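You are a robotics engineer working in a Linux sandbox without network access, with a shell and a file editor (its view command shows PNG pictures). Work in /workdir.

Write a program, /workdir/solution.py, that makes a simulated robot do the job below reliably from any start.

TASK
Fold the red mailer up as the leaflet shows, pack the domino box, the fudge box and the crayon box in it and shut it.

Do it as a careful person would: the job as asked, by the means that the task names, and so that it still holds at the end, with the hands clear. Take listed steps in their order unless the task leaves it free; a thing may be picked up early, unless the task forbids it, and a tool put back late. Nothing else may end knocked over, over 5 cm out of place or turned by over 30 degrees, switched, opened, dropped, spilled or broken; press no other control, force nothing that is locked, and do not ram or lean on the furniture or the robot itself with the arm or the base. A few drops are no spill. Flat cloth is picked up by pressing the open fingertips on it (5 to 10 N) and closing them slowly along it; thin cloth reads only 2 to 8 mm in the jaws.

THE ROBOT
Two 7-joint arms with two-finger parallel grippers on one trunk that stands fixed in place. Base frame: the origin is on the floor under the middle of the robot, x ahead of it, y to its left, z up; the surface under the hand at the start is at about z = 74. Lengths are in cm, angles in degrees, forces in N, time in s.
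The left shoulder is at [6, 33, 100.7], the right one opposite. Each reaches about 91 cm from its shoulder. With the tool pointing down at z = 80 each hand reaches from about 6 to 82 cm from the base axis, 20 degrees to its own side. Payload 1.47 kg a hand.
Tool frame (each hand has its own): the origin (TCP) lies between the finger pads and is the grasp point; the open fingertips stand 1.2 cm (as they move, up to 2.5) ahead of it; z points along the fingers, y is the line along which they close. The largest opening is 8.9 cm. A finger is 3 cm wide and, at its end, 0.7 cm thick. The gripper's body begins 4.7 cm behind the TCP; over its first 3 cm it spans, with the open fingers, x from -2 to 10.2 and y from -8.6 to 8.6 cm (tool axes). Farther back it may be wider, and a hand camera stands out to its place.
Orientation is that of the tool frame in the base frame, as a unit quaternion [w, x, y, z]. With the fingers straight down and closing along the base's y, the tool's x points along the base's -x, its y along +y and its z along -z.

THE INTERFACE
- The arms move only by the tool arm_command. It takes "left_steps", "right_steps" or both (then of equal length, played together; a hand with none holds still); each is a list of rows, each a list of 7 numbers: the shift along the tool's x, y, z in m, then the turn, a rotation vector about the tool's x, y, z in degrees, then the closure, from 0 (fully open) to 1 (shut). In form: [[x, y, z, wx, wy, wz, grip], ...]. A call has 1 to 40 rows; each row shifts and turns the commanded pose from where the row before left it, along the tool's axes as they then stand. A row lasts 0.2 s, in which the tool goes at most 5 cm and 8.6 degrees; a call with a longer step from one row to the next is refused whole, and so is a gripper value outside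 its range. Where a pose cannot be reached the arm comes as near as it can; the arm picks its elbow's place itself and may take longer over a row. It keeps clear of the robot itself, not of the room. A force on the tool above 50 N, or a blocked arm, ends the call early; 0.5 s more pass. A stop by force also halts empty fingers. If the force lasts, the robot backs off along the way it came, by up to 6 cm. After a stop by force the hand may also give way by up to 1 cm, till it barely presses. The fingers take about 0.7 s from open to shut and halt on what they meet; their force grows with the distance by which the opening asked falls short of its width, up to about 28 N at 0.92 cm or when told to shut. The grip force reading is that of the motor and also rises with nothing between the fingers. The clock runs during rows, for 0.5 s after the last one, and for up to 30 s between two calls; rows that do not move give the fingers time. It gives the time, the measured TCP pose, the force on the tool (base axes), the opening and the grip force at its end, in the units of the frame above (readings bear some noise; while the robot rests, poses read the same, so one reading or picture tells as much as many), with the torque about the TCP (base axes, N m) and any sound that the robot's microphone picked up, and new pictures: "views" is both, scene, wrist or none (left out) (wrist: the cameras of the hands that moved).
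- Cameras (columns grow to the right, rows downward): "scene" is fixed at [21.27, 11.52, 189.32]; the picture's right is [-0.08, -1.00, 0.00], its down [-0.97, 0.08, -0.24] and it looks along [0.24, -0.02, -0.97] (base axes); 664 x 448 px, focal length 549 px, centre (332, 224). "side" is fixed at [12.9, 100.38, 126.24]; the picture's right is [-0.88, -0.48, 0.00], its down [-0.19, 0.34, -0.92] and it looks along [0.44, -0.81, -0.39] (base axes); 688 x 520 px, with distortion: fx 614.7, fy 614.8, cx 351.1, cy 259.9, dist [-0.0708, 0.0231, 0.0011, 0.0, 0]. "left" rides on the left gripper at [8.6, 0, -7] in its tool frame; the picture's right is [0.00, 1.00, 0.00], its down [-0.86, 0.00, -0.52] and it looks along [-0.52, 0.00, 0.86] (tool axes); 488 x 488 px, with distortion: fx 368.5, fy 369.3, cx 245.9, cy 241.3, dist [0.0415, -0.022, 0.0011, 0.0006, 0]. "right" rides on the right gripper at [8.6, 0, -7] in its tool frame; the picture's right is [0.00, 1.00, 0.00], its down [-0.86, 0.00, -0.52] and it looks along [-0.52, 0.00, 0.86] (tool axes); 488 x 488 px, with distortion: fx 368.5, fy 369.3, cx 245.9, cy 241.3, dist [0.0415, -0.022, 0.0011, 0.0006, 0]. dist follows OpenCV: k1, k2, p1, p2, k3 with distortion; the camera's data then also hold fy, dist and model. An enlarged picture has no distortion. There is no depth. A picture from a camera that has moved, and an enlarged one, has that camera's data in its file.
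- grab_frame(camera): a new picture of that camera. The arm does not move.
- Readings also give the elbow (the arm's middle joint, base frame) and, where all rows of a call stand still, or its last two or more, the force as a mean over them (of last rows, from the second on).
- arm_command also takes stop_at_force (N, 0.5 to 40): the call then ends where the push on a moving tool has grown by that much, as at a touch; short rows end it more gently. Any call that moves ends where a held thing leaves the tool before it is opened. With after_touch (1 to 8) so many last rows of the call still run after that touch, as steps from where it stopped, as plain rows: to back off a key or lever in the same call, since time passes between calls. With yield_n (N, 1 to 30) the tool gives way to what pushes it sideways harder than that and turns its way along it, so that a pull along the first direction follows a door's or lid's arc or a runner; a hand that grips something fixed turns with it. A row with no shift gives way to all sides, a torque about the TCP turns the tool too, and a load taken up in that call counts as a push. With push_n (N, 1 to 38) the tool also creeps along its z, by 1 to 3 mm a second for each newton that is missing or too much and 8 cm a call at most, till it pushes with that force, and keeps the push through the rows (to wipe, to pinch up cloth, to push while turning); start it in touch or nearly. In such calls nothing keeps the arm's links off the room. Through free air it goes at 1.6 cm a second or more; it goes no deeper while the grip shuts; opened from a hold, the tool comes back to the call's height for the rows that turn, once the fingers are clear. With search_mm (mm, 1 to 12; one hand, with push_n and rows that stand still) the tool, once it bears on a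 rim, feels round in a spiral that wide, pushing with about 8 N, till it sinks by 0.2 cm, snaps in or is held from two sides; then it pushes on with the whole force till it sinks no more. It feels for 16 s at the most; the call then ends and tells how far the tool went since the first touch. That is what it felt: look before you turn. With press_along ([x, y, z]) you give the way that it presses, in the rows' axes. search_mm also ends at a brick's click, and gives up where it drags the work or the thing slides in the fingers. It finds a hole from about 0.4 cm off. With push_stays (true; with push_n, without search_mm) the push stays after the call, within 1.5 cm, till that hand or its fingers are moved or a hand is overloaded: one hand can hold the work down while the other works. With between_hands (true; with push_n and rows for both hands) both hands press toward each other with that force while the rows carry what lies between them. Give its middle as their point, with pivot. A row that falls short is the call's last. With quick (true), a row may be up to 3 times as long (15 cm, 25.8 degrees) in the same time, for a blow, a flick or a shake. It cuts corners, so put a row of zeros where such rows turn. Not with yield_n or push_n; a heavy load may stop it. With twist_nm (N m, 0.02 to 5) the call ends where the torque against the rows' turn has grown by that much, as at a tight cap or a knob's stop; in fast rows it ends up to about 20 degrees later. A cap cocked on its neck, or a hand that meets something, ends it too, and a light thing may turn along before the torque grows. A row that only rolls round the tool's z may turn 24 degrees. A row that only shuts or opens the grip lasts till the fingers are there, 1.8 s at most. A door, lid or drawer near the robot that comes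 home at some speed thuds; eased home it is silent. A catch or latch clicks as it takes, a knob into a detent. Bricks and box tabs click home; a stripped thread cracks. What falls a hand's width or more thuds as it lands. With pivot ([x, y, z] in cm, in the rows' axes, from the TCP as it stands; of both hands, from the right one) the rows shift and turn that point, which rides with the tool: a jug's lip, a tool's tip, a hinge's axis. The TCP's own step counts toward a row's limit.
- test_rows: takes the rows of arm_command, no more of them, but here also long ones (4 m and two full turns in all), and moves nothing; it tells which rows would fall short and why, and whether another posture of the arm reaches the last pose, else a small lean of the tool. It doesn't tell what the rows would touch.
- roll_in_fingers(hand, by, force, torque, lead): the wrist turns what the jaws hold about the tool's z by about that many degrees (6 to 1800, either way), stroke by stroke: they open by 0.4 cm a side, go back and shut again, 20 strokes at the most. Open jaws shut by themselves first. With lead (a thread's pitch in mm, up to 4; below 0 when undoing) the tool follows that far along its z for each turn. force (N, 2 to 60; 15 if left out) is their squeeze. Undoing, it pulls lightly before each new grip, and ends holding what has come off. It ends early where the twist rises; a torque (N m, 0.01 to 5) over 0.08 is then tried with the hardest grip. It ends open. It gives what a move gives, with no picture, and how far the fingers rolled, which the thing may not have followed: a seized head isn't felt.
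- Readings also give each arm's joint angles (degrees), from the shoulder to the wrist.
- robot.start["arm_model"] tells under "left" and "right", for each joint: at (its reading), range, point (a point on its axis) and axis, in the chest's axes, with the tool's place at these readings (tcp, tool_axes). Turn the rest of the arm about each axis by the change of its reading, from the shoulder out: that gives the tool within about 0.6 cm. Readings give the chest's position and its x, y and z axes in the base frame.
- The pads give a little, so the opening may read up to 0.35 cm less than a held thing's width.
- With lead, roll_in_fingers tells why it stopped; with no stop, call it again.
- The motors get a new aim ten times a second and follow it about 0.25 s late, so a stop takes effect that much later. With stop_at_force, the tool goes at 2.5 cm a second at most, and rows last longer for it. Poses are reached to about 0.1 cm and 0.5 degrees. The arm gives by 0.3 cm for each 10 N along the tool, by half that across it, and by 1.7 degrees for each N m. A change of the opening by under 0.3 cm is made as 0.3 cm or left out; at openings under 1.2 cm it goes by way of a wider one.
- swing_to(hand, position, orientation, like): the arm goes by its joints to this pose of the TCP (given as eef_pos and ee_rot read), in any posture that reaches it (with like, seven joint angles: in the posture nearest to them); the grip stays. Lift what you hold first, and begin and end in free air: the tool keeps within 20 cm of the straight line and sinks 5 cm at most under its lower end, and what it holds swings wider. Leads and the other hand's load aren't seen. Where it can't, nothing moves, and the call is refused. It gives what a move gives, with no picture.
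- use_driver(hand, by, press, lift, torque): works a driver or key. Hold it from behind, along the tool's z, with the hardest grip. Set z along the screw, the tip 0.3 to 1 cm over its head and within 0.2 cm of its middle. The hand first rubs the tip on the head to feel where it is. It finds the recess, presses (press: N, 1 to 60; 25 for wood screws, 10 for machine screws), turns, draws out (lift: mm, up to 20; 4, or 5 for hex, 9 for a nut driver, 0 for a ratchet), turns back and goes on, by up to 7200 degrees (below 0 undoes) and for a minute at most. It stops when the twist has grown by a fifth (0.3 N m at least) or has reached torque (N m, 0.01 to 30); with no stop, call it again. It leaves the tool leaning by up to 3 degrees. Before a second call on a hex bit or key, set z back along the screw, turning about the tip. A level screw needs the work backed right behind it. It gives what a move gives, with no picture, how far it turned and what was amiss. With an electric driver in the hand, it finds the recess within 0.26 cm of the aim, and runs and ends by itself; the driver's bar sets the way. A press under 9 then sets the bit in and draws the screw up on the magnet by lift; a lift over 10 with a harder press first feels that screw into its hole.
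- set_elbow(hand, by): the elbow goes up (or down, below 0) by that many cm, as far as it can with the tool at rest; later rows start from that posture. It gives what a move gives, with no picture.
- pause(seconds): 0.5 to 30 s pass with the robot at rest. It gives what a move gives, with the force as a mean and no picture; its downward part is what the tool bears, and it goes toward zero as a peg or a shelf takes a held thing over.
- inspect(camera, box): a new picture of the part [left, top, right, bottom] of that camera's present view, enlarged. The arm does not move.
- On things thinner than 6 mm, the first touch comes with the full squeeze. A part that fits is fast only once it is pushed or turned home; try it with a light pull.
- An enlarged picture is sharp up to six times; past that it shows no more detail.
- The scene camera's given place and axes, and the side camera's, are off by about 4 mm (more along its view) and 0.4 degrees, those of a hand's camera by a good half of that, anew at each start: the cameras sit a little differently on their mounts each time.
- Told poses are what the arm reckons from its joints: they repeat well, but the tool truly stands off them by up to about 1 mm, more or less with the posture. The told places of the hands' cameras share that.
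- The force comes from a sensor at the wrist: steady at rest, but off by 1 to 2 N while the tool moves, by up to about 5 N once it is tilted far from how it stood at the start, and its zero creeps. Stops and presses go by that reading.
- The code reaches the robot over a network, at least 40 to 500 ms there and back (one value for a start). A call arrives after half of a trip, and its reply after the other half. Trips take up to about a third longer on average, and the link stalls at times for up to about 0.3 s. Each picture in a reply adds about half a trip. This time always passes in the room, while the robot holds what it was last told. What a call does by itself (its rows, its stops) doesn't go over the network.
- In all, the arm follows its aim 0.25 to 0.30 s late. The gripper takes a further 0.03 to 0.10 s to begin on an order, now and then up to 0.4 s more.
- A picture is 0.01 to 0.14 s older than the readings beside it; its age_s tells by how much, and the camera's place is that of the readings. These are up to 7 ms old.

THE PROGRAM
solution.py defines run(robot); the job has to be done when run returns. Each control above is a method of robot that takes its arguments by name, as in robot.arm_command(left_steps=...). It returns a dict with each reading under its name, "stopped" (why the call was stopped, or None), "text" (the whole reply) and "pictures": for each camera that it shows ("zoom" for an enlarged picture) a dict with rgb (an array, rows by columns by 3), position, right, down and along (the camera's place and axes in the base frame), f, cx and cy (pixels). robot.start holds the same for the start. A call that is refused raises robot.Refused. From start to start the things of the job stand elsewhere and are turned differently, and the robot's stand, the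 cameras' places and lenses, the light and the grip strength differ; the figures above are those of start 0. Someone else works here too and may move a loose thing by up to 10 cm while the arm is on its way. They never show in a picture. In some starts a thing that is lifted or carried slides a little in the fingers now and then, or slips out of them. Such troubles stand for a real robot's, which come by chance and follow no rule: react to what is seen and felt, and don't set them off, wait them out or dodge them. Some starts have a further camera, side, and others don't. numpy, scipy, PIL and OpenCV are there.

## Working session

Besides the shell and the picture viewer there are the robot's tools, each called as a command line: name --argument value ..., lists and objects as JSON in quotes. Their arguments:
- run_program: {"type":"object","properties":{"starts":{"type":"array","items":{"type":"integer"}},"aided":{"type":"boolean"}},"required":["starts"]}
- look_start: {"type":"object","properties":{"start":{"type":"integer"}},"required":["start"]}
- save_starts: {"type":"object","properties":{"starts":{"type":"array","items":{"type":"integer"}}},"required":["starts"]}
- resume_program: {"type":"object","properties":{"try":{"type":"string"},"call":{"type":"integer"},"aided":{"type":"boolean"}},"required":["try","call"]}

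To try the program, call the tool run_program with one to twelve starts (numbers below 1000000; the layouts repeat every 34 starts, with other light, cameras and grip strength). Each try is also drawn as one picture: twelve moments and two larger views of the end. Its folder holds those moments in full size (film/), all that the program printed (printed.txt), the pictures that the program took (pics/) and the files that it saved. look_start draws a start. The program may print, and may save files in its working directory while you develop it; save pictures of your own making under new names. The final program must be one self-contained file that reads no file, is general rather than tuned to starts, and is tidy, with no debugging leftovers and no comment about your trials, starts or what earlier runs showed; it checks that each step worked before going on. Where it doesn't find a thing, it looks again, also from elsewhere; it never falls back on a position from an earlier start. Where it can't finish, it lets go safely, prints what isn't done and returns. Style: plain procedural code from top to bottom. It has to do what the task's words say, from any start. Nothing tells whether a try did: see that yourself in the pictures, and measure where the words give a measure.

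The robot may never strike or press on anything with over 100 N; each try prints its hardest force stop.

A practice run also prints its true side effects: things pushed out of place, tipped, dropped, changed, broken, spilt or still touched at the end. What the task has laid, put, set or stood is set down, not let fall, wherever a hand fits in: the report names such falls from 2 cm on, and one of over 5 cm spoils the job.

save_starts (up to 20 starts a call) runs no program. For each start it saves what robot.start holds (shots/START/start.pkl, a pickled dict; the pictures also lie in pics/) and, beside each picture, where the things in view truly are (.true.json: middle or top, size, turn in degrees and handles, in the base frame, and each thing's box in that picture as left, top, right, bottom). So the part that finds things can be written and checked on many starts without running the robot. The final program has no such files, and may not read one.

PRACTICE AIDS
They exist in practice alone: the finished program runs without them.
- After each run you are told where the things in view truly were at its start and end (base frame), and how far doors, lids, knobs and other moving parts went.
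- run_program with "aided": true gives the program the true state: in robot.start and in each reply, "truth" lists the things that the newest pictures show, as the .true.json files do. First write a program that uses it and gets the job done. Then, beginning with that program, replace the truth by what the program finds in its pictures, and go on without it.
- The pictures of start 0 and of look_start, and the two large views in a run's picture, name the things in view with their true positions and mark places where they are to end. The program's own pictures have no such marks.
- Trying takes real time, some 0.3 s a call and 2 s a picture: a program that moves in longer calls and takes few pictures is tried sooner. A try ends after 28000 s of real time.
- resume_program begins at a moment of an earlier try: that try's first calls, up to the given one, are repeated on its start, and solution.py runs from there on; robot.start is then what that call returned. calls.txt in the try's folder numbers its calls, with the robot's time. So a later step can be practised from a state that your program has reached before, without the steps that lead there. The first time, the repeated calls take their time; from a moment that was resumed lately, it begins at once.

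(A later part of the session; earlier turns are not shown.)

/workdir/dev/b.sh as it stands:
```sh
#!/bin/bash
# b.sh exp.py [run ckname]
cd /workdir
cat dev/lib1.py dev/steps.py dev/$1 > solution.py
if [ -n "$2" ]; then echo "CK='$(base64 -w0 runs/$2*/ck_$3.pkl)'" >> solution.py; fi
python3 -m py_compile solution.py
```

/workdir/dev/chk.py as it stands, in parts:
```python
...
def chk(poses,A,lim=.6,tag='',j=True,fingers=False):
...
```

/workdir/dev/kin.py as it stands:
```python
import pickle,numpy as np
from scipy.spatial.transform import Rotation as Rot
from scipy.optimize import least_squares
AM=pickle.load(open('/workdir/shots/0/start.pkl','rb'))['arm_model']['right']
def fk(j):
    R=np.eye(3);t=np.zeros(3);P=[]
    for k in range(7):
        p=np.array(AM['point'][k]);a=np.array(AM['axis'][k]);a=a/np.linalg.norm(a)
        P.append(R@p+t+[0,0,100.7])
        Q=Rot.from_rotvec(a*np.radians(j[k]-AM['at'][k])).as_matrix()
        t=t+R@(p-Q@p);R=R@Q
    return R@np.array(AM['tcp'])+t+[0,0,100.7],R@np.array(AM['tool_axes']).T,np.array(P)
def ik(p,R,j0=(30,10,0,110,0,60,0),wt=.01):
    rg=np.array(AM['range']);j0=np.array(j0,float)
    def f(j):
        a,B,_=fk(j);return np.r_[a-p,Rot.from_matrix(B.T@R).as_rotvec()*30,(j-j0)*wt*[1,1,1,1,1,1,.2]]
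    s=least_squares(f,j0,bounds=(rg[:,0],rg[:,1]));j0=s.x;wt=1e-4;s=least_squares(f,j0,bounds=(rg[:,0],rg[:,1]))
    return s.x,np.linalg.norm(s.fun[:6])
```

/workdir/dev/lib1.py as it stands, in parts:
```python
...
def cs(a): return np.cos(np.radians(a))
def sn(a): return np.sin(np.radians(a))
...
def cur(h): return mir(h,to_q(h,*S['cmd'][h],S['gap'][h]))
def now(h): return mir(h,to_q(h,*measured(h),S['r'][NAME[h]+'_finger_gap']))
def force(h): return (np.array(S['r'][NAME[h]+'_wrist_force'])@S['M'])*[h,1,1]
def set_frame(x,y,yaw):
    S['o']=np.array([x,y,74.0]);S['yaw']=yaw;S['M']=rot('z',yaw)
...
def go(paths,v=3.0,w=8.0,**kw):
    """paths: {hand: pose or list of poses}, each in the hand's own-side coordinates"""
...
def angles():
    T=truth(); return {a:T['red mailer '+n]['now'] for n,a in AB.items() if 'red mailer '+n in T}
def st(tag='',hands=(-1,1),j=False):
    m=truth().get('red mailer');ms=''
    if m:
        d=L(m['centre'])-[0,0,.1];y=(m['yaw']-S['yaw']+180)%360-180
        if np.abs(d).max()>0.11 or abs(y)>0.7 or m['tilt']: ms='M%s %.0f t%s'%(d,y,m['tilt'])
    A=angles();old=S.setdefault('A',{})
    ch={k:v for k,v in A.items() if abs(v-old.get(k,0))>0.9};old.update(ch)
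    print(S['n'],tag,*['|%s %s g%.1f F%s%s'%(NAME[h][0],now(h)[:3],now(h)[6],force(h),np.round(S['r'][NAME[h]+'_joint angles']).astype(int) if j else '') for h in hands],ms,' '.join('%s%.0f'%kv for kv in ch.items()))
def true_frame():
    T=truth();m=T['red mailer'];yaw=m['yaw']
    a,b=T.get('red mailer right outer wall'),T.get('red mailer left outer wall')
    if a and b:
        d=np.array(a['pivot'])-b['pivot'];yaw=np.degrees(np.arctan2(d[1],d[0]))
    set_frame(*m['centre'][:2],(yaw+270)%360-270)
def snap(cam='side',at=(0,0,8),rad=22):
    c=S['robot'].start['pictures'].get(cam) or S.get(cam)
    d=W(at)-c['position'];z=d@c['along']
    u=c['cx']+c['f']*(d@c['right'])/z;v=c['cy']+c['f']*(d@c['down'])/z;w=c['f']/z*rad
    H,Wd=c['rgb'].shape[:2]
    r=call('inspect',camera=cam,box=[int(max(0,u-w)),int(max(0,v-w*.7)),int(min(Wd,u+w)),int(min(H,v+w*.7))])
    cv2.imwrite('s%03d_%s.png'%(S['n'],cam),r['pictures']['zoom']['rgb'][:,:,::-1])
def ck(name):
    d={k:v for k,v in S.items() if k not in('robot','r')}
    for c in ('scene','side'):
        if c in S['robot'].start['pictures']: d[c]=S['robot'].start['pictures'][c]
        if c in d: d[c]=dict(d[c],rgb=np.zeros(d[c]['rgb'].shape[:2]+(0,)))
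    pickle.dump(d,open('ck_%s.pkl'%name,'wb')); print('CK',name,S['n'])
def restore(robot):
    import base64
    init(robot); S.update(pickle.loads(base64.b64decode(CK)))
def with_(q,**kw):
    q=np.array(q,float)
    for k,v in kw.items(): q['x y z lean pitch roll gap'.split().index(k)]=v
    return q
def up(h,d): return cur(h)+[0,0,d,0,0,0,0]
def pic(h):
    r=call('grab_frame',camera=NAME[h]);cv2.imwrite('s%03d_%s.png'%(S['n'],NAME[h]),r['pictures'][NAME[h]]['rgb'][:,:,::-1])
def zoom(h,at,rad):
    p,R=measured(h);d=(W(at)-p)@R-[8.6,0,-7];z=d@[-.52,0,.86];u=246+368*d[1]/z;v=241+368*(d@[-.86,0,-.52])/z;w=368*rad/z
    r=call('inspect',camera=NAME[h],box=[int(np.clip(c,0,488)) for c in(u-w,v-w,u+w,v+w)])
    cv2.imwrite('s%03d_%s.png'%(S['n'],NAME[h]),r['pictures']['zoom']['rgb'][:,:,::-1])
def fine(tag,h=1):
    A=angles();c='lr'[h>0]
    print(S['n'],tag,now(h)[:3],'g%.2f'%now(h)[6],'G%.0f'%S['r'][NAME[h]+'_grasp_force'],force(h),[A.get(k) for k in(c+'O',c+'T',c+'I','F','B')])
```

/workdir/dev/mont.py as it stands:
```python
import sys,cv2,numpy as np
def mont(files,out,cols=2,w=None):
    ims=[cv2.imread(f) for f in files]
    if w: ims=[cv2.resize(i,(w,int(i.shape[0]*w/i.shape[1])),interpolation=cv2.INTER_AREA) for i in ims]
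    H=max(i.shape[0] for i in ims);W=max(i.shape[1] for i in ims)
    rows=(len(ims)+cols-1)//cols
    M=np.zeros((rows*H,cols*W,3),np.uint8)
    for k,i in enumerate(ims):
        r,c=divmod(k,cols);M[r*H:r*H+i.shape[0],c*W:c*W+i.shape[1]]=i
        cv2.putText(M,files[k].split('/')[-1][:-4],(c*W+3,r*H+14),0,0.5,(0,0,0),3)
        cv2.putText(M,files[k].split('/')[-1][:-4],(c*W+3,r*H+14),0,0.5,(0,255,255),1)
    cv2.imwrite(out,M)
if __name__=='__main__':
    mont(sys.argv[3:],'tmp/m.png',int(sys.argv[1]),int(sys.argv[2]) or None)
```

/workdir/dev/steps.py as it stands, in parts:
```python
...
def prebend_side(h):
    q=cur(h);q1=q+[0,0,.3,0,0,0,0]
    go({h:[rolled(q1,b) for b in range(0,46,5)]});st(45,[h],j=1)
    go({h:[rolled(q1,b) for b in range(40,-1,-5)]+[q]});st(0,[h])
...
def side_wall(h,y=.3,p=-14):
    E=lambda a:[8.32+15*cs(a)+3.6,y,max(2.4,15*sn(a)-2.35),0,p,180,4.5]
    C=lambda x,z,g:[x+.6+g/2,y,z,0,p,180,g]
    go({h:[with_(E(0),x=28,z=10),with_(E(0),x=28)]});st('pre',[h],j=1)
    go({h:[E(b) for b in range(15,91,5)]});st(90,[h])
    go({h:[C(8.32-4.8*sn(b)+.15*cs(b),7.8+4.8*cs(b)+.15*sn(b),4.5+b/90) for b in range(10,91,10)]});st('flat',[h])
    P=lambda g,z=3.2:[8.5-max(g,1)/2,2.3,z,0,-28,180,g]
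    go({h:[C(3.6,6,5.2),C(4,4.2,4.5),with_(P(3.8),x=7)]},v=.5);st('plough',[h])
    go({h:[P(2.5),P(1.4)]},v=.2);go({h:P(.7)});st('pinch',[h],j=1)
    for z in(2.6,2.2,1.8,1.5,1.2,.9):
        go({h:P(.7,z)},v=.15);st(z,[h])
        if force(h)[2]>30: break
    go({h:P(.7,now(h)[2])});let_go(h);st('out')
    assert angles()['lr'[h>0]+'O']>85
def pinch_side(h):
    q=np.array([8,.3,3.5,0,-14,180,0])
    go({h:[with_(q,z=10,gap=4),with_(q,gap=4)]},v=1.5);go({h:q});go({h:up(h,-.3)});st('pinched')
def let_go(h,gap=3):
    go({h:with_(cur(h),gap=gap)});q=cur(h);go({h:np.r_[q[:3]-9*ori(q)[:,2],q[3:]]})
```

```bash
cd /workdir && cat > dev/e4.py <<'E'
def run(robot):
    restore(robot);true_frame()
    h=1
    P=lambda g,z=2.6:[8.5-max(g,1)/2,1.2,z,0,-14,180,g]
    go({h:[with_(P(3,9),x=8),with_(P(3),x=8)]},v=1);go({h:P(0)});fine('pinch')
    let_go(-1);fine('letgo')
    go({-1:[[8,-2,14,0,-14,180,0],[4,0,12,30,0,90,0],[0,0,9,35,0,90,8]]});ck('l')
    pic(-1);zoom(-1,(7.5,0,.7),2)
    for k in range(4):
        go({h:up(h,-.3)},v=.1);fine(k)
    zoom(-1,(7.5,0,.7),2)
    go({h:P(1.3,2)},v=.2);fine('open')
    zoom(-1,(7.5,0,.7),2)
E
dev/b.sh e4.py 032 k
```

```text
(no output)
```

resume_program --try "032_start30" --call 106 --aided true

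```text
start 30: the program ran to its end; ended at 251 s after 14 calls; force stops 0; side effects: mailer right side is still touched; mailer right inner is still touched; mailer lid is still touched; picture: runs/033_start30/film.png
truly, at the start (base frame, cm): red mailer middle [50.0, 9.2, 74.1], turned -76.0 degrees; domino box middle [45.7, -30.0, 74.8], turned 128.0 degrees; red mailer inside top [50.4, 9.3, 74.3], turned -76.0 degrees; fudge box middle [57.9, 43.7, 74.8], turned -127.0 degrees; crayon box middle [69.4, -9.2, 74.8], turned 143.0 degrees; red mailer left wall top middle [46.1, 24.7, 74.1], turned to 0.0 degrees (shut 90.0, open 0.0); red mailer left inner wall middle [45.2, 28.5, 74.1], turned to 0.0 degrees (shut 90.0, open 0.0); red mailer left outer wall middle [47.1, 20.9, 74.1], turned to -0.0 degrees (shut 90.0, open 0.0); red mailer left back ear middle [55.9, 21.3, 74.1], turned to 0.0 degrees (shut 90.0, open 0.0); red mailer left front ear middle [39.1, 17.1, 74.1], turned to -0.0 degrees (shut 90.0, open 0.0); red mailer right inner wall middle [54.9, -10.0, 74.1], turned to 0.0 degrees (shut 90.0, open 0.0); red mailer right wall top middle [53.9, -6.3, 74.1], turned to 0.0 degrees (shut 90.0, open 0.0); red mailer right front ear middle [44.2, -2.8, 74.1], turned to -0.0 degrees (shut 90.0, open 0.0); red mailer right outer wall middle [53.0, -2.4, 74.1], turned to -0.0 degrees (shut 90.0, open 0.0); red mailer left lid wing middle [64.4, 23.1, 74.1], turned to 0.0 degrees (shut 90.0, open 0.0); red mailer back wall middle [58.6, 11.4, 74.1], turned to -0.0 degrees (shut 90.0, open 0.0)
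truly, at the end (base frame, cm): red mailer middle [45.5, 5.9, 74.3], turned -90.0 degrees; domino box middle [45.7, -30.0, 74.8], turned 128.0 degrees; red mailer inside top [45.9, 5.9, 74.4], turned -90.0 degrees; fudge box middle [57.9, 43.7, 74.8], turned -127.0 degrees; crayon box middle [75.5, 0.0, 74.8], turned 131.0 degrees; red mailer right inner wall middle [45.6, -1.6, 78.3], turned to 108.1 degrees (shut 90.0, open 0.0); red mailer right outer wall middle [45.6, -2.4, 78.0], turned to 90.0 degrees (shut 90.0, open 0.0); red mailer right back ear middle [49.1, -2.1, 78.1], turned to 89.5 degrees (shut 90.0, open 0.0); red mailer right wall top middle [45.7, -2.1, 81.7], turned to 68.7 degrees (shut 90.0, open 0.0); red mailer right front ear middle [42.1, -2.1, 78.2], turned to 89.5 degrees (shut 90.0, open 0.0); red mailer lid middle [53.2, 5.9, 86.2], turned to -1.7 degrees (shut 90.0, open 0.0); red mailer front wall middle [39.8, 5.9, 78.0], turned to 80.3 degrees (shut 90.0, open 0.0); red mailer back wall middle [51.3, 5.9, 77.8], turned to 80.2 degrees (shut 90.0, open 0.0); red mailer left front ear middle [42.0, 13.9, 78.2], turned to 88.5 degrees (shut 90.0, open 0.0); red mailer left back ear middle [49.0, 14.1, 78.0], turned to 84.9 degrees (shut 90.0, open 0.0); red mailer right lid wing middle [53.2, -3.9, 86.1], turned to 0.0 degrees (shut 90.0, open 0.0)
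truly, parts that move: red mailer left wall top turns from 90 (shut) to 0 (open) degrees: 0 at the start, 0 to 0.2 on the way, 0.2 at the end; red mailer left inner wall turns from 90 (shut) to 0 (open) degrees: 0 at the start, 0 to 0 on the way, 0 at the end; red mailer left outer wall turns from 90 (shut) to 0 (open) degrees: -0 at the start, -0 to 0.1 on the way, 0.1 at the end; red mailer left back ear turns from 90 (shut) to 0 (open) degrees: 0 at the start, 0 to 90.1 on the way, 84.9 at the end; red mailer left front ear turns from 90 (shut) to 0 (open) degrees: -0 at the start, -0 to 90.2 on the way, 88.5 at the end; red mailer right inner wall turns from 90 (shut) to 0 (open) degrees: 0 at the start, 0 to 110.7 on the way, 108.1 at the end; red mailer right wall top turns from 90 (shut) to 0 (open) degrees: 0 at the start, 0 to 95.6 on the way, 68.7 at the end; red mailer right front ear turns from 90 (shut) to 0 (open) degrees: -0 at the start, -0 to 90 on the way, 89.5 at the end
108 pinch [8.1 1.1 2.4] g0.91 G26 [0.  0.2 0.3] [90.0, 69.4, 110.7, 91.1, 88.8]
110 letgo [8.1 1.1 2.4] g0.91 G26 [ 0.4 -0.2  0.9] [90.0, 69.4, 110.7, 91.0, 88.8]
CK l 111
114 0 [8.1 1.2 2.4] g0.91 G26 [ 2.3 -1.1  6.9] [90.0, 69.4, 110.7, 90.9, 80.3]
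115 1 [8.  1.2 2.4] g0.91 G27 [ 3.  -3.4 12.4] [90.0, 69.4, 110.6, 90.9, 80.2]
116 2 [8.  1.2 2.4] g0.91 G26 [ 4.9 -3.9 18.5] [90.0, 69.4, 110.6, 90.9, 80.2]
117 3 [8.  1.2 2.4] g0.91 G26 [ 7.1 -6.4 24.8] [90.0, 69.7, 110.4, 90.9, 80.2]
119 open [7.9 1.1 1.8] g1.27 G1 [ 0.1 -0.6  0.5] [90.0, 68.7, 108.1, 80.3, 80.2]
```

```bash
cd /workdir && python3 dev/mont.py 2 480 runs/033_start30/s1*_left.png
```

```text
(no output)
```

View /workdir/tmp/m.png

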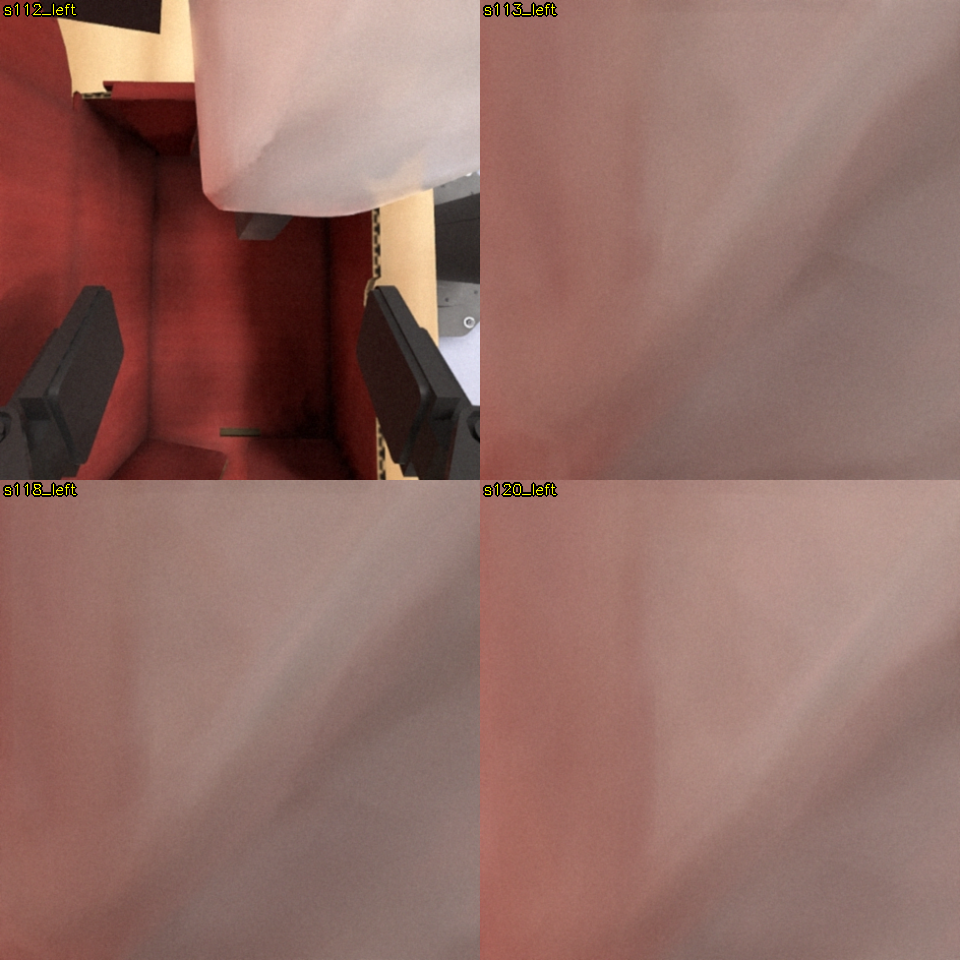

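```bash
cd /workdir && cat > dev/e4.py <<'E'
def run(robot):
    restore(robot);true_frame()
    h=1
    V=[13,-1.5,6.5,-15,-10,90,0]
    go({h:[[14,-3,14,0,-14,180,0],[14,-3,14,0,-14,90,0],V]});fine('view')
    pic(1);zoom(1,(7.5,0,.7),2);zoom(1,(7.8,-5,7.5),2)
    T=lambda z,x=7.65:[x,0,z,0,-14,180,0]
    go({h:[[14,-3,14,0,-14,90,0],[14,-3,14,0,-14,180,0],T(9)]})
    for z in(8.2,7.9,7.6,7.3,7,6.7):
        go({h:T(z)},v=.15);fine(z)
        if force(h)[2]>28: break
    go({h:T(9)});fine('up')
    go({h:[[14,-3,14,0,-14,180,0],[14,-3,14,0,-14,90,0],V]});fine('view')
    zoom(1,(7.5,0,.7),2)
E
dev/b.sh e4.py 032 k
```

```text
(no output)
```

resume_program --try "032_start30" --call 106 --aided true

```text
start 30: the program ran to its end; ended at 254 s after 14 calls; force stops 0; side effects: mailer left front ear is still touched; mailer left back ear is still touched; picture: runs/034_start30/film.png
truly, at the start (base frame, cm): red mailer middle [50.0, 9.2, 74.1], turned -76.0 degrees; domino box middle [45.7, -30.0, 74.8], turned 128.0 degrees; red mailer inside top [50.4, 9.3, 74.3], turned -76.0 degrees; fudge box middle [57.9, 43.7, 74.8], turned -127.0 degrees; crayon box middle [69.4, -9.2, 74.8], turned 143.0 degrees; red mailer left wall top middle [46.1, 24.7, 74.1], turned to 0.0 degrees (shut 90.0, open 0.0); red mailer left inner wall middle [45.2, 28.5, 74.1], turned to 0.0 degrees (shut 90.0, open 0.0); red mailer left outer wall middle [47.1, 20.9, 74.1], turned to -0.0 degrees (shut 90.0, open 0.0); red mailer left back ear middle [55.9, 21.3, 74.1], turned to 0.0 degrees (shut 90.0, open 0.0); red mailer left front ear middle [39.1, 17.1, 74.1], turned to -0.0 degrees (shut 90.0, open 0.0); red mailer right inner wall middle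 [54.9, -10.0, 74.1], turned to 0.0 degrees (shut 90.0, open 0.0); red mailer right wall top middle [53.9, -6.3, 74.1], turned to 0.0 degrees (shut 90.0, open 0.0); red mailer right front ear middle [44.2, -2.8, 74.1], turned to -0.0 degrees (shut 90.0, open 0.0); red mailer right outer wall middle [53.0, -2.4, 74.1], turned to -0.0 degrees (shut 90.0, open 0.0); red mailer left lid wing middle [64.4, 23.1, 74.1], turned to 0.0 degrees (shut 90.0, open 0.0); red mailer back wall middle [58.6, 11.4, 74.1], turned to -0.0 degrees (shut 90.0, open 0.0)
truly, at the end (base frame, cm): red mailer middle [45.2, 6.0, 74.1], turned -90.0 degrees; domino box middle [45.7, -30.0, 74.8], turned 128.0 degrees; fudge box middle [57.9, 43.7, 74.8], turned -127.0 degrees; crayon box middle [75.5, 0.0, 74.8], turned 131.0 degrees; red mailer left back ear middle [48.0, 14.0, 77.7], turned to 89.7 degrees (shut 90.0, open 0.0); red mailer left front ear middle [42.3, 13.9, 77.6], turned to 89.6 degrees (shut 90.0, open 0.0); red mailer right wall top middle [45.2, -2.1, 81.6], turned to 69.7 degrees (shut 90.0, open 0.0); red mailer left outer wall middle [45.1, 18.0, 74.2], turned to 0.1 degrees (shut 90.0, open 0.0); red mailer right outer wall middle [45.2, -2.4, 77.8], turned to 89.8 degrees (shut 90.0, open 0.0); red mailer right front ear middle [42.4, -2.1, 77.6], turned to 89.5 degrees (shut 90.0, open 0.0); red mailer right inner wall middle [45.2, -1.6, 78.1], turned to 107.8 degrees (shut 90.0, open 0.0); red mailer left wall top middle [45.1, 21.9, 74.2], turned to 0.2 degrees (shut 90.0, open 0.0); red mailer right lid wing middle [50.5, -3.9, 86.3], turned to 0.0 degrees (shut 90.0, open 0.0); red mailer back wall middle [50.4, 6.0, 77.8], turned to 88.9 degrees (shut 90.0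, open 0.0); red mailer front wall middle [40.1, 5.9, 77.8], turned to 91.1 degrees (shut 90.0, open 0.0); red mailer left lid wing middle [50.4, 15.9, 86.3], turned to 0.1 degrees (shut 90.0, open 0.0)
truly, parts that move: red mailer left wall top turns from 90 (shut) to 0 (open) degrees: 0 at the start, 0 to 0.2 on the way, 0.2 at the end; red mailer left inner wall turns from 90 (shut) to 0 (open) degrees: 0 at the start, 0 to 0 on the way, 0 at the end; red mailer left outer wall turns from 90 (shut) to 0 (open) degrees: -0 at the start, -0 to 0.1 on the way, 0.1 at the end; red mailer left back ear turns from 90 (shut) to 0 (open) degrees: 0 at the start, 0 to 90 on the way, 89.7 at the end; red mailer left front ear turns from 90 (shut) to 0 (open) degrees: -0 at the start, -0 to 90 on the way, 89.6 at the end; red mailer right inner wall turns from 90 (shut) to 0 (open) degrees: 0 at the start, 0 to 109.2 on the way, 107.8 at the end; red mailer right wall top turns from 90 (shut) to 0 (open) degrees: 0 at the start, 0 to 70.1 on the way, 69.7 at the end; red mailer right front ear turns from 90 (shut) to 0 (open) degrees: -0 at the start, -0 to 90 on the way, 89.5 at the end
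107 view [13.1 -1.5  6.4] g0.00 G21 [ 0.1 -0.   0.7] [89.9, 69.4, 108.9, 91.1, 88.9]
112 8.2 [ 7.6 -0.1  8.1] g0.00 G21 [-1.3 -0.5  2.8] [89.9, 69.6, 108.4, 91.1, 88.9]
113 7.9 [ 7.6 -0.1  8. ] g0.00 G21 [-0.9 -1.5  7.9] [89.8, 70.0, 107.9, 91.0, 88.9]
114 7.6 [ 7.5 -0.   8. ] g0.00 G22 [-0.8 -1.  10.9] [89.8, 70.1, 107.7, 91.0, 88.9]
115 7.3 [ 7.5 -0.   7.9] g0.00 G21 [ 1.7 -3.2 17.5] [89.9, 69.8, 108.0, 91.1, 88.9]
116 7 [ 7.5 -0.   7.9] g0.00 G22 [ 3.5 -4.8 22.2] [89.9, 69.9, 108.0, 91.1, 88.9]
117 6.7 [ 7.4 -0.   7.9] g0.00 G21 [ 4.4 -6.6 28.1] [90.3, 69.3, 108.5, 91.1, 88.9]
118 up [ 7.7 -0.1  8.9] g0.00 G21 [ 0.5 -0.   0.3] [89.8, 69.7, 108.0, 91.1, 88.9]
119 view [13.1 -1.7  6.3] g0.00 G21 [0.5 0.1 0.6] [89.8, 69.7, 107.8, 91.1, 88.9]
```

```bash
cd /workdir && python3 dev/mont.py 2 480 runs/034_start30/s1*_right.png
```

```text
(no output)
```

View /workdir/tmp/m.png

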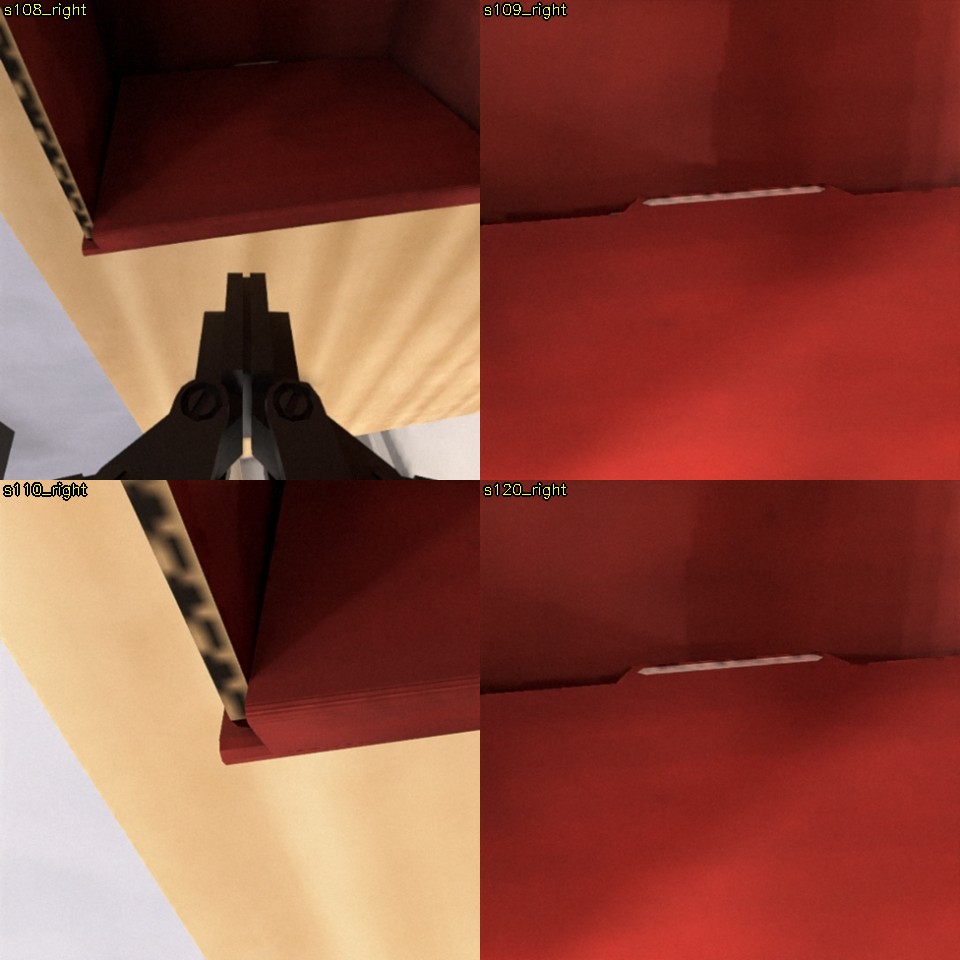

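```bash
cd /workdir && cat > dev/e4.py <<'E'
def run(robot):
    restore(robot);true_frame()
    h=1
    P=lambda g,z=3.6:[8.5-max(g,1)/2,.8,z,0,-14,180,g]
    go({h:[with_(P(3,9),x=8),with_(P(3),x=8),P(1.4)]},v=1);go({h:P(.5)});fine('pinch')
    for z in(3,2.6,2.2,1.8,1.4):
        go({h:P(.5,z)},v=.15);fine(z)
    go({h:P(.5,now(h)[2])});go({h:P(1.6,now(h)[2])});fine('open')
    if angles()['rT']<74:
        go({h:P(1.6)});go({h:P(0)});fine('pinch')
        for z in(2.4,2,1.7,1.4,1.1,.8):
            go({h:P(0,z)},v=.15);fine(z)
            if force(h)[2]>40: break
        go({h:P(0,now(h)[2])})
    let_go(h);fine('out')
    T=lambda z,x=7.65:[x,0,z,0,-14,180,0]
    go({h:[T(10),T(9)]})
    for z in(7.9,7.6,7.3,7,6.7):
        go({h:T(z)},v=.15);fine(z)
        if force(h)[2]>28: break
    go({h:T(9)});fine('up');ck('l')
E
dev/b.sh e4.py 032 k
```

```text
(no output)
```

resume_program --try "032_start30" --call 106 --aided true

```text
start 30: the program ran to its end; ended at 255 s after 18 calls; force stops 0; side effects: mailer left front ear is still touched; mailer left back ear is still touched; picture: runs/035_start30/film.png
truly, at the start (base frame, cm): red mailer middle [50.0, 9.2, 74.1], turned -76.0 degrees; domino box middle [45.7, -30.0, 74.8], turned 128.0 degrees; red mailer inside top [50.4, 9.3, 74.3], turned -76.0 degrees; fudge box middle [57.9, 43.7, 74.8], turned -127.0 degrees; crayon box middle [69.4, -9.2, 74.8], turned 143.0 degrees; red mailer left wall top middle [46.1, 24.7, 74.1], turned to 0.0 degrees (shut 90.0, open 0.0); red mailer left inner wall middle [45.2, 28.5, 74.1], turned to 0.0 degrees (shut 90.0, open 0.0); red mailer left outer wall middle [47.1, 20.9, 74.1], turned to -0.0 degrees (shut 90.0, open 0.0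); red mailer left back ear middle [55.9, 21.3, 74.1], turned to 0.0 degrees (shut 90.0, open 0.0); red mailer left front ear middle [39.1, 17.1, 74.1], turned to -0.0 degrees (shut 90.0, open 0.0); red mailer right inner wall middle [54.9, -10.0, 74.1], turned to 0.0 degrees (shut 90.0, open 0.0); red mailer right wall top middle [53.9, -6.3, 74.1], turned to 0.0 degrees (shut 90.0, open 0.0); red mailer right front ear middle [44.2, -2.8, 74.1], turned to -0.0 degrees (shut 90.0, open 0.0); red mailer right outer wall middle [53.0, -2.4, 74.1], turned to -0.0 degrees (shut 90.0, open 0.0); red mailer left lid wing middle [64.4, 23.1, 74.1], turned to 0.0 degrees (shut 90.0, open 0.0); red mailer back wall middle [58.6, 11.4, 74.1], turned to -0.0 degrees (shut 90.0, open 0.0)
truly, at the end (base frame, cm): red mailer middle [45.1, 6.0, 74.1], turned -90.0 degrees; domino box middle [45.7, -30.0, 74.8], turned 128.0 degrees; red mailer inside top [45.5, 6.0, 74.3], turned -90.0 degrees; fudge box middle [57.9, 43.7, 74.8], turned -127.0 degrees; crayon box middle [75.5, 0.0, 74.8], turned 131.0 degrees; red mailer left back ear middle [48.1, 14.0, 77.7], turned to 90.2 degrees (shut 90.0, open 0.0); red mailer left front ear middle [42.3, 14.0, 77.6], turned to 90.2 degrees (shut 90.0, open 0.0); red mailer right wall top middle [45.1, -2.0, 81.4], turned to 94.1 degrees (shut 90.0, open 0.0); red mailer left outer wall middle [45.2, 18.0, 74.2], turned to 0.1 degrees (shut 90.0, open 0.0); red mailer right lid wing middle [50.4, -3.9, 86.3], turned to 0.0 degrees (shut 90.0, open 0.0); red mailer right inner wall middle [45.1, -1.6, 77.8], turned to 85.3 degrees (shut 90.0, open 0.0); red mailer right outer wall middle [45.1, -2.4, 77.8], turned to 89.6 degrees (shut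 90.0, open 0.0); red mailer right front ear middle [42.3, -2.0, 77.6], turned to 89.5 degrees (shut 90.0, open 0.0); red mailer left wall top middle [45.2, 22.0, 74.2], turned to 0.2 degrees (shut 90.0, open 0.0); red mailer back wall middle [50.3, 6.0, 77.8], turned to 88.9 degrees (shut 90.0, open 0.0); red mailer front wall middle [40.0, 6.0, 77.8], turned to 91.1 degrees (shut 90.0, open 0.0)
truly, parts that move: red mailer left wall top turns from 90 (shut) to 0 (open) degrees: 0 at the start, 0 to 0.2 on the way, 0.2 at the end; red mailer left inner wall turns from 90 (shut) to 0 (open) degrees: 0 at the start, 0 to 0 on the way, 0 at the end; red mailer left outer wall turns from 90 (shut) to 0 (open) degrees: -0 at the start, -0 to 0.1 on the way, 0.1 at the end; red mailer left back ear turns from 90 (shut) to 0 (open) degrees: 0 at the start, 0 to 90.2 on the way, 90.2 at the end; red mailer left front ear turns from 90 (shut) to 0 (open) degrees: -0 at the start, -0 to 90.3 on the way, 90.2 at the end; red mailer right inner wall turns from 90 (shut) to 0 (open) degrees: 0 at the start, 0 to 110.5 on the way, 85.3 at the end; red mailer right wall top turns from 90 (shut) to 0 (open) degrees: 0 at the start, 0 to 94.3 on the way, 94.1 at the end; red mailer right front ear turns from 90 (shut) to 0 (open) degrees: -0 at the start, -0 to 90.2 on the way, 89.5 at the end
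108 pinch [8.1 0.7 3.4] g0.91 G17 [0.2 0.4 0.4] [90.0, 69.6, 110.5, 91.1, 88.8]
109 3 [8.1 0.7 3.4] g0.91 G17 [ 4.7 -4.  13.4] [90.0, 69.7, 110.4, 91.1, 88.8]
110 2.6 [8.  0.7 3.4] g0.97 G18 [ 7.  -7.1 21.1] [90.3, 71.4, 108.6, 91.1, 88.8]
   >> 111 ['heard: click']
111 2.2 [8.  0.9 2.7] g0.97 G10 [ 3.5 -2.3 14.2] [90.3, 81.7, 98.6, 91.1, 88.9]
112 1.8 [8.  0.9 2.4] g0.97 G10 [ 2.9 -1.2 14.8] [90.3, 81.8, 98.6, 91.1, 88.9]
113 1.4 [8. 1. 2.] g0.97 G10 [ 3.  -1.8 14.8] [90.3, 81.8, 98.5, 91.1, 88.9]
115 open [7.8 0.7 1.9] g1.56 G0 [ 0.5 -0.1  0.4] [89.8, 81.7, 97.7, 91.1, 88.9]
117 out [ 7.8 -1.5 10.6] g2.96 G0 [ 0.2 -0.3  0.3] [89.7, 81.7, 97.7, 91.1, 88.9]
119 7.9 [ 7.7 -0.1  8. ] g0.00 G20 [ 1.3 -0.5  4.4] [89.7, 81.7, 97.7, 91.1, 88.9]
120 7.6 [ 7.6 -0.1  8. ] g0.00 G20 [ 1.9 -2.9 10.5] [90.3, 82.7, 96.7, 91.1, 88.9]
121 7.3 [ 7.6 -0.1  7.8] g0.00 G20 [ 3.3 -4.8 15.9] [90.4, 92.5, 86.9, 91.0, 88.9]
122 7 [ 7.6 -0.1  7.8] g0.00 G20 [ 5.8 -6.5 21.7] [90.4, 94.2, 85.2, 91.1, 88.9]
123 6.7 [ 7.6 -0.1  7.8] g0.00 G20 [ 8.2 -8.8 28.2] [90.4, 94.3, 85.1, 91.1, 88.9]
124 up [ 7.7 -0.2  8.8] g0.00 G22 [ 0.6 -0.1  0.5] [89.6, 94.1, 85.3, 91.1, 88.9]
CK l 124
```

```bash
cd /workdir
python3 - <<'E'
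s=open('dev/steps.py').read()
a=s.index('    P=lambda g,z=3.2');b=s.index('def pinch_side')
s=s[:a]+'''    P=lambda g,z:[min(8,8.9-g/2),.8,z,0,p,180,g]
    go({h:[C(3.6,6,5.2),C(4,4.2,4.5),P(3.8,2.6),P(3.8,1.7)]},v=.5)
    go({h:P(3.8,.5)},v=.15);fine('crease',h)
    go({h:[P(3.8,3.6),P(1.4,3.6)]},v=.4);go({h:P(.5,3.6)});fine('pinch',h)
    go({h:P(.5,1.6)},v=.15);fine('slide',h)
    go({h:P(.5,now(h)[2])});let_go(h);fine('out',h)
    assert angles()['lr'[h>0]+'T']>75
    T=lambda z:[7.65,0,z,0,p,180,0]
    go({h:[T(10),T(8.5)]});go({h:T(7.25)},v=.15);fine('press',h);go({h:T(10)})
'''+s[b:]
s+='''def wing_path(lean=70):
    Q=lambda x,y,g:[x,y+g/2,11.2,lean,0,90,g]
    a=[Q(7.2+4.6*cs(b)+.55,5.15-4.6*sn(b)+.75*cs(b),5) for b in range(0,91,15)]
    return [Q(18,8,5),Q(12.3,8,5)]+a+[Q(7.75+4.6*cs(b),5.15-4.6*sn(b),.9+4.6*sn(b)) for b in(100,115,130,145,160)]
def fold_wing(h):
    p=wing_path();go({h:p[:2]});st('behind',[h],j=1)
    go({h:p[2:9]},v=.6);st(90)
    go({h:p[9:]},v=.6);st(160)
    q=with_(p[-1],y=5,gap=0);go({h:q},v=.2);st('shut')
    go({h:p[:7:-1]},v=.4);go({h:with_(p[8],x=18)});st('rel')
FRONT=np.array([2.9,-5.2,4,0,0,-90,0])
def on_tuck(l,t,r=3.4,gap=0):
    return [0,5.15-9.95*sn(l)-r*sn(l+t),7.47+9.95*cs(l)+r*cs(l+t),0,-l-t,90,gap]
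'''
open('dev/steps.py','w').write(s)
E
cat > tmp/c.py <<'E'
exec(open('/workdir/dev/chk.py').read());exec(open('/workdir/dev/steps.py').read())
A=dict(F=90,B=90,rfe=90,lfe=90,rbe=90,lbe=90,rO=90,lO=90,rT=90,lT=90,rI=90,lI=90)
for o in((45,6),(45,-6),(52,0)):
    set_frame(*o,-90)
    for lean in(60,70,90):
        p=wing_path(lean)
        for i,w in((1,0),(8,90),(13,160)): chk({1:p[i]},dict(A,rW=w),tag=(o,lean,w))
set_frame(45,6,-90)
chk({1:wing_path()[8],-1:FRONT},dict(A,rW=90,lW=88))
chk({1:wing_path()[11],-1:FRONT},dict(A,rW=130,lW=88))
chk({1:wing_path()[11],-1:with_(FRONT,roll=90)},dict(A,rW=130,lW=88))
chk({1:wing_path()[11],-1:[8,-2,4,0,-50,180,0]},dict(A,rW=130,lW=88))
for l,t in((0,0),(-42,55),(-85,105)):
    chk({1:on_tuck(l,t),-1:FRONT},dict(A,rW=88,lW=88,L=l,T=t))
    chk({1:on_tuck(l,t),-1:[8,-2,4,0,-40,180,0]},dict(A,rW=88,lW=88,L=l,T=t))
E
python3 tmp/c.py
```

```text
((45, 6), 60, 0) r j[  -4   25   14  117   71   58 -134] e0.0
((45, 6), 60, 90) r j[  10   16    7  130   83   55 -139] e0.0
((45, 6), 60, 160) r j[   9   20   13  124   84   50 -137] e0.0
((45, 6), 70, 0) r j[ -12   31   19  116   75   64 -141] e0.0
((45, 6), 70, 90) r j[   3   21   10  130   88   64 -148] e0.0
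((45, 6), 70, 160) r j[   3   25   16  124   90   59 -146] e0.0
((45, 6), 90, 0) r j[  67  115  -79  116 -151  141  -88] e0.0
((45, 6), 90, 90) r j[  86  114  -71  131 -147  139  -87] e0.0
((45, 6), 90, 160) r j[  86  108  -73  127 -157  134  -93] e0.0
((45, -6), 60, 0) r j[ -13   25    6  116   63   70 -138] e0.0
((45, -6), 60, 90) r j[   1   13   -3  133   71   67 -143] e0.0
((45, -6), 60, 160) r j[   3   16    2  129   75   63 -140] e0.0
((45, -6), 70, 0) r j[ -21   31   12  114   65   75 -142] e0.0
((45, -6), 70, 90) r j[  -7   20    1  131   75   75 -149] e0.0
((45, -6), 70, 160) r j[  -5   22    6  128   79   71 -147] e0.0
((45, -6), 90, 0) r j[  49  118  -82  111 -145  154  -83] e0.0
((45, -6), 90, 90) r j[  67  118  -71  129 -137  155  -80] e0.0
((45, -6), 90, 160) r j[  72  118  -73  127 -141  148  -82] e0.0
((52, 0), 60, 0) r j[ -21   38   26  101   55   59 -126] e0.0
((52, 0), 60, 90) r j[  -4   24   12  118   71   60 -135] e0.0
((52, 0), 60, 160) r j[  -6   28   19  113   70   54 -131] e0.0
((52, 0), 70, 0) r j[ -33   47   39  100   52   59 -129] e0.0
((52, 0), 70, 90) r j[ -12   30   17  117   75   66 -142] e0.0
((52, 0), 70, 160) r j[ -14   34   25  112   75   59 -139] e0.0
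((52, 0), 90, 0) r j[  47  112  -85   98 -160  142  -93] e0.0
((52, 0), 90, 90) r j[  66  116  -79  117 -149  143  -86] e0.0
((52, 0), 90, 160) r j[  68  111  -79  113 -157  138  -92] e0.0
 r j[   3   21   10  130   88   64 -148] e0.0; l j[ 38  19   9 122  -5  39 140] e0.0
 r j[   4   23   13  127   90   60 -147] e0.0; l j[ 38  19   9 122  -5  39 140] e0.0
 r.lnk-1-l.cam 2.1; r j[   4   23   13  127   90   60 -147] e0.0; l j[ 38  19   9 122  -5  39 -40] e0.0
 l.link-1-F -0.4; l.link-1-lfe 0.5; l.link1-lO 0.2; l.link-1-lT 0.1; l.link-1-lI 0.1; r j[   4   23   13  127   90   60 -147] e0.0; l j[  41   14   12  141 -104   41  -34] e0.0
 r.kn-1-l.wrist -1.8; r j[ 36  23   7  85  -3  71 -47] e0.0; l j[ 38  19   9 122  -5  39 140] e0.0
 l.link-1-F -0.4; l.link-1-lfe 0.5; l.link1-lO 0.2; l.link-1-lT 0.1; l.link-1-lI 0.1; r j[ 36  23   7  85  -3  71 -47] e0.0; l j[ 38  12  10 139 -92  30 -49] e0.0
 r.wrist-l.wrist -0.9; r j[ 38  25   3  91 -12  55 -43] e0.0; l j[ 38  19   9 122  -5  39 140] e0.0
 l.link-1-F -0.4; l.link-1-lfe 0.5; l.link1-lO 0.2; l.link-1-lT 0.1; l.link-1-lI 0.1; r j[ 38  25   3  91 -12  55 -43] e0.0; l j[ 38  12  10 139 -92  30 -49] e0.0
 r.wrist-l.wrist -2.5; r j[ 40  30  -1  97 -20  40 -37] e0.0; l j[ 38  19   9 122  -5  39 140] e0.0
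 l.link-1-F -0.4; l.link-1-lfe 0.5; l.link1-lO 0.2; l.link-1-lT 0.1; l.link-1-lI 0.1; r j[ 40  30  -1  97 -20  40 -37] e0.0; l j[ 38  12  10 139 -92  30 -49] e0.0
```

```bash
cd /workdir && sed -i 's/def wing_path(lean=70)/def wing_path(lean=65)/' dev/steps.py && cat >> dev/steps.py <<'E'
def hold_front(h):
    go({h:[[14,-8,16,0,0,cur(h)[5],4],[14,-8,16,0,0,-90,4],with_(FRONT,y=-7,z=13,gap=4),with_(FRONT,z=9.5,gap=4)]});go({h:with_(FRONT,gap=4)},v=1.5)
    go({h:FRONT});go({h:up(h,-.3)});st('front',j=1)
E
cat > dev/e4.py <<'E'
def run(robot):
    restore(robot);true_frame()
    prebend_side(-1);true_frame();side_wall(1);ck('j');true_frame()
    pinch_side(1);let_go(-1);go({-1:[26,-2,20,0,-14,180,4.5]});st('',j=1)
    prebend_side(1);true_frame();side_wall(-1);st();ck('k');snap()
E
dev/b.sh e4.py 028 i
```

```text
(no output)
```

resume_program --try "028_start30" --call 81 --aided true

```text
start 30: the program ran to its end; ended at 269 s after 40 calls; force stops 0; side effects: mailer right side is still touched; mailer right inner is still touched; picture: runs/036_start30/film.png
truly, at the start (base frame, cm): red mailer middle [50.0, 9.2, 74.1], turned -76.0 degrees; domino box middle [45.7, -30.0, 74.8], turned 128.0 degrees; red mailer inside top [50.4, 9.3, 74.3], turned -76.0 degrees; fudge box middle [57.9, 43.7, 74.8], turned -127.0 degrees; crayon box middle [69.4, -9.2, 74.8], turned 143.0 degrees; red mailer left wall top middle [46.1, 24.7, 74.1], turned to 0.0 degrees (shut 90.0, open 0.0); red mailer left inner wall middle [45.2, 28.5, 74.1], turned to 0.0 degrees (shut 90.0, open 0.0); red mailer left outer wall middle [47.1, 20.9, 74.1], turned to -0.0 degrees (shut 90.0, open 0.0); red mailer left back ear middle [55.9, 21.3, 74.1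], turned to 0.0 degrees (shut 90.0, open 0.0); red mailer left front ear middle [39.1, 17.1, 74.1], turned to -0.0 degrees (shut 90.0, open 0.0); red mailer right inner wall middle [54.9, -10.0, 74.1], turned to 0.0 degrees (shut 90.0, open 0.0); red mailer right wall top middle [53.9, -6.3, 74.1], turned to 0.0 degrees (shut 90.0, open 0.0); red mailer right front ear middle [44.2, -2.8, 74.1], turned to -0.0 degrees (shut 90.0, open 0.0); red mailer right outer wall middle [53.0, -2.4, 74.1], turned to -0.0 degrees (shut 90.0, open 0.0); red mailer left lid wing middle [64.4, 23.1, 74.1], turned to 0.0 degrees (shut 90.0, open 0.0); red mailer back wall middle [58.6, 11.4, 74.1], turned to -0.0 degrees (shut 90.0, open 0.0)
truly, at the end (base frame, cm): red mailer middle [45.4, 5.9, 74.4], turned -90.0 degrees; domino box middle [45.7, -30.0, 74.8], turned 128.0 degrees; red mailer inside top [45.8, 5.9, 74.6], turned -90.0 degrees; fudge box middle [57.9, 43.7, 74.8], turned -127.0 degrees; crayon box middle [75.5, 0.0, 74.8], turned 131.0 degrees; red mailer right wall top middle [45.4, -2.3, 81.4], turned to 92.6 degrees (shut 90.0, open 0.0); red mailer right inner wall middle [45.4, -1.9, 77.9], turned to 87.7 degrees (shut 90.0, open 0.0); red mailer right outer wall middle [45.4, -2.6, 77.8], turned to 89.7 degrees (shut 90.0, open 0.0); red mailer right front ear middle [42.5, -2.2, 77.6], turned to 89.5 degrees (shut 90.0, open 0.0); red mailer right back ear middle [48.3, -2.2, 77.7], turned to 89.5 degrees (shut 90.0, open 0.0); red mailer left wall top middle [45.5, 13.7, 82.0], turned to 94.4 degrees (shut 90.0, open 0.0); red mailer left lid wing middle [50.8, 15.3, 87.0], turned to 0.1 degrees (shut 90.0, open 0.0); red mailer left inner wall middle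 [45.5, 13.4, 78.4], turned to 85.1 degrees (shut 90.0, open 0.0); red mailer left outer wall middle [45.5, 14.1, 78.4], turned to 89.6 degrees (shut 90.0, open 0.0); red mailer left front ear middle [42.6, 13.8, 78.2], turned to 89.5 degrees (shut 90.0, open 0.0); red mailer left back ear middle [48.4, 13.8, 78.3], turned to 89.5 degrees (shut 90.0, open 0.0)
truly, parts that move: red mailer left wall top turns from 90 (shut) to 0 (open) degrees: 0 at the start, 0 to 98.9 on the way, 94.4 at the end; red mailer left inner wall turns from 90 (shut) to 0 (open) degrees: 0 at the start, -0.1 to 100 on the way, 85.1 at the end; red mailer left outer wall turns from 90 (shut) to 0 (open) degrees: -0 at the start, -0 to 90.4 on the way, 89.6 at the end; red mailer left back ear turns from 90 (shut) to 0 (open) degrees: 0 at the start, 0 to 90.6 on the way, 89.5 at the end; red mailer left front ear turns from 90 (shut) to 0 (open) degrees: -0 at the start, -0 to 90.6 on the way, 89.5 at the end; red mailer right inner wall turns from 90 (shut) to 0 (open) degrees: 0 at the start, 0 to 110.1 on the way, 87.7 at the end; red mailer right wall top turns from 90 (shut) to 0 (open) degrees: 0 at the start, 0 to 95.9 on the way, 92.6 at the end; red mailer right front ear turns from 90 (shut) to 0 (open) degrees: -0 at the start, -0 to 90 on the way, 89.5 at the end
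82 45 |l [ 2.6  0.9 12.2] g0.3 F[ 0.3 -0.2  1.3][-102  -28  149  107  -27   75 -126] M[ 2.6 -0.   6. ] 0 t44 lbe90
83 0 |l [8.  1.  0.9] g0.3 F[ 0.3 -1.5  4. ]  F92
84 pre |r [28.1  0.3  2.4] g4.6 F[ 0.7 -0.5  0.7][  -4    4   17  153  -25   10 -143]  
85 90 |r [12.   0.2 12.6] g4.6 F[ 0.7  0.1 -0.1]  rO85 rT6 rI6
86 flat |r [7.  0.2 8. ] g5.4 F[ 0.2 -0.4  3.1]  rfe90 rbe90 rO90 rT68 rI26
88 crease [6.7 0.7 1.3] g3.76 G0 [ 0.6 -3.8 18.9] [90.3, 95.9, 62.2, 91.0, 88.8]
90 pinch [8.2 0.7 3.6] g0.91 G18 [1.  1.7 2.7] [90.0, 69.9, 110.1, None, 88.8]
   >> 91 ['heard: click']
91 slide [8.  0.9 2.3] g0.97 G11 [ 3.2 -1.3 15.4] [90.2, 85.4, 95.0, None, 88.8]
94 out [ 8.1 -1.5 10.9] g3.00 G0 [0.7 0.1 0.6] [89.6, 85.1, 94.3, 91.1, 88.8]
96 press [ 7.6 -0.   7.9] g0.00 G21 [ 3.5 -4.7 13.8] [90.3, 88.5, 91.0, None, 88.8]
CK j 97
100 pinched |l [8.  0.9 0.9] g0.3 F[-0.7 -0.9  4.7] |r [8.1 0.3 3.3] g1.0 F[ 0.7 -1.7  5.1]  rT89 rI92
103  |l [26.1 -2.  19.9] g4.3 F[ 0.3 -0.8 -0.2][-135   39  140  148  -33   53 -153] |r [8.1 0.3 3.3] g1.0 F[0.3 0.3 3.6][  10   18   30  130  -40   28 -107]  lfe88 lbe85
104 45 |r [ 1.5  0.3 13.6] g1.0 F[ 1.3 -0.3  1.7][  43   45   26   72  -47  102 -112] M[-2.4  0.1  5.8] 0 t42 
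105 0 |r [8.2 0.4 3.4] g1.0 F[ 4.4 -3.2 16.8] M[0.1 0.2 0.3] 0 t2 F91
106 pre |l [28.1  0.3  2.3] g4.3 F[ 0.4 -0.6 -0.6][ -66    4   60  156  -19    8 -167] M[-0.1  0.1  0.3] 0 t2 
107 90 |l [12.1  0.3 12.5] g4.6 F[ 0.6 -0.7 -0.1] M[-0.1  0.1  0.3] 0 t2 lT6 lI6
108 flat |l [7.  0.3 7.8] g5.3 F[ 0.6 -0.9  1.7] M[-0.1  0.1  0.3] 0 t2 lfe90 lbe90 lO90 lT88 lI10
110 crease [7.3 0.8 1.3] g3.80 G0 [ 6.3 -7.6 26.7] [90.4, 98.9, 61.7, 90.5, None]
112 pinch [8.  0.8 3.6] g1.63 G19 [-2.6 -0.7  2.1] [89.4, 75.3, 96.6, None, None]
   >> 113 ['heard: click']
113 slide [8.2 1.1 1.9] g0.97 G11 [ 3.5 -2.  13.6] [90.0, 80.3, 100.0, None, None]
116 out [ 8.2 -1.4 10.4] g2.96 G0 [ 0.2 -0.4  0.1] [89.7, 80.9, 98.5, None, None]
118 press [7.7 0.3 7.8] g0.00 G20 [  6.4 -10.2  25.8] [90.4, 94.3, 85.1, None, None]
   >> 119 ['stopped in row 1 (left hand): the held thing left the tool; the commanded pose is now the measured one']
120  |l [ 7.6 -0.  10. ] g0.0 F[ 0.1 -0.5 -0.1] |r [8.  0.3 3.3] g1.0 F[ 0.4 -0.6  0.5] M[-0.1  0.1  0.3] 0 t2 rT93 rI88 lT94 lI85
CK k 120
```

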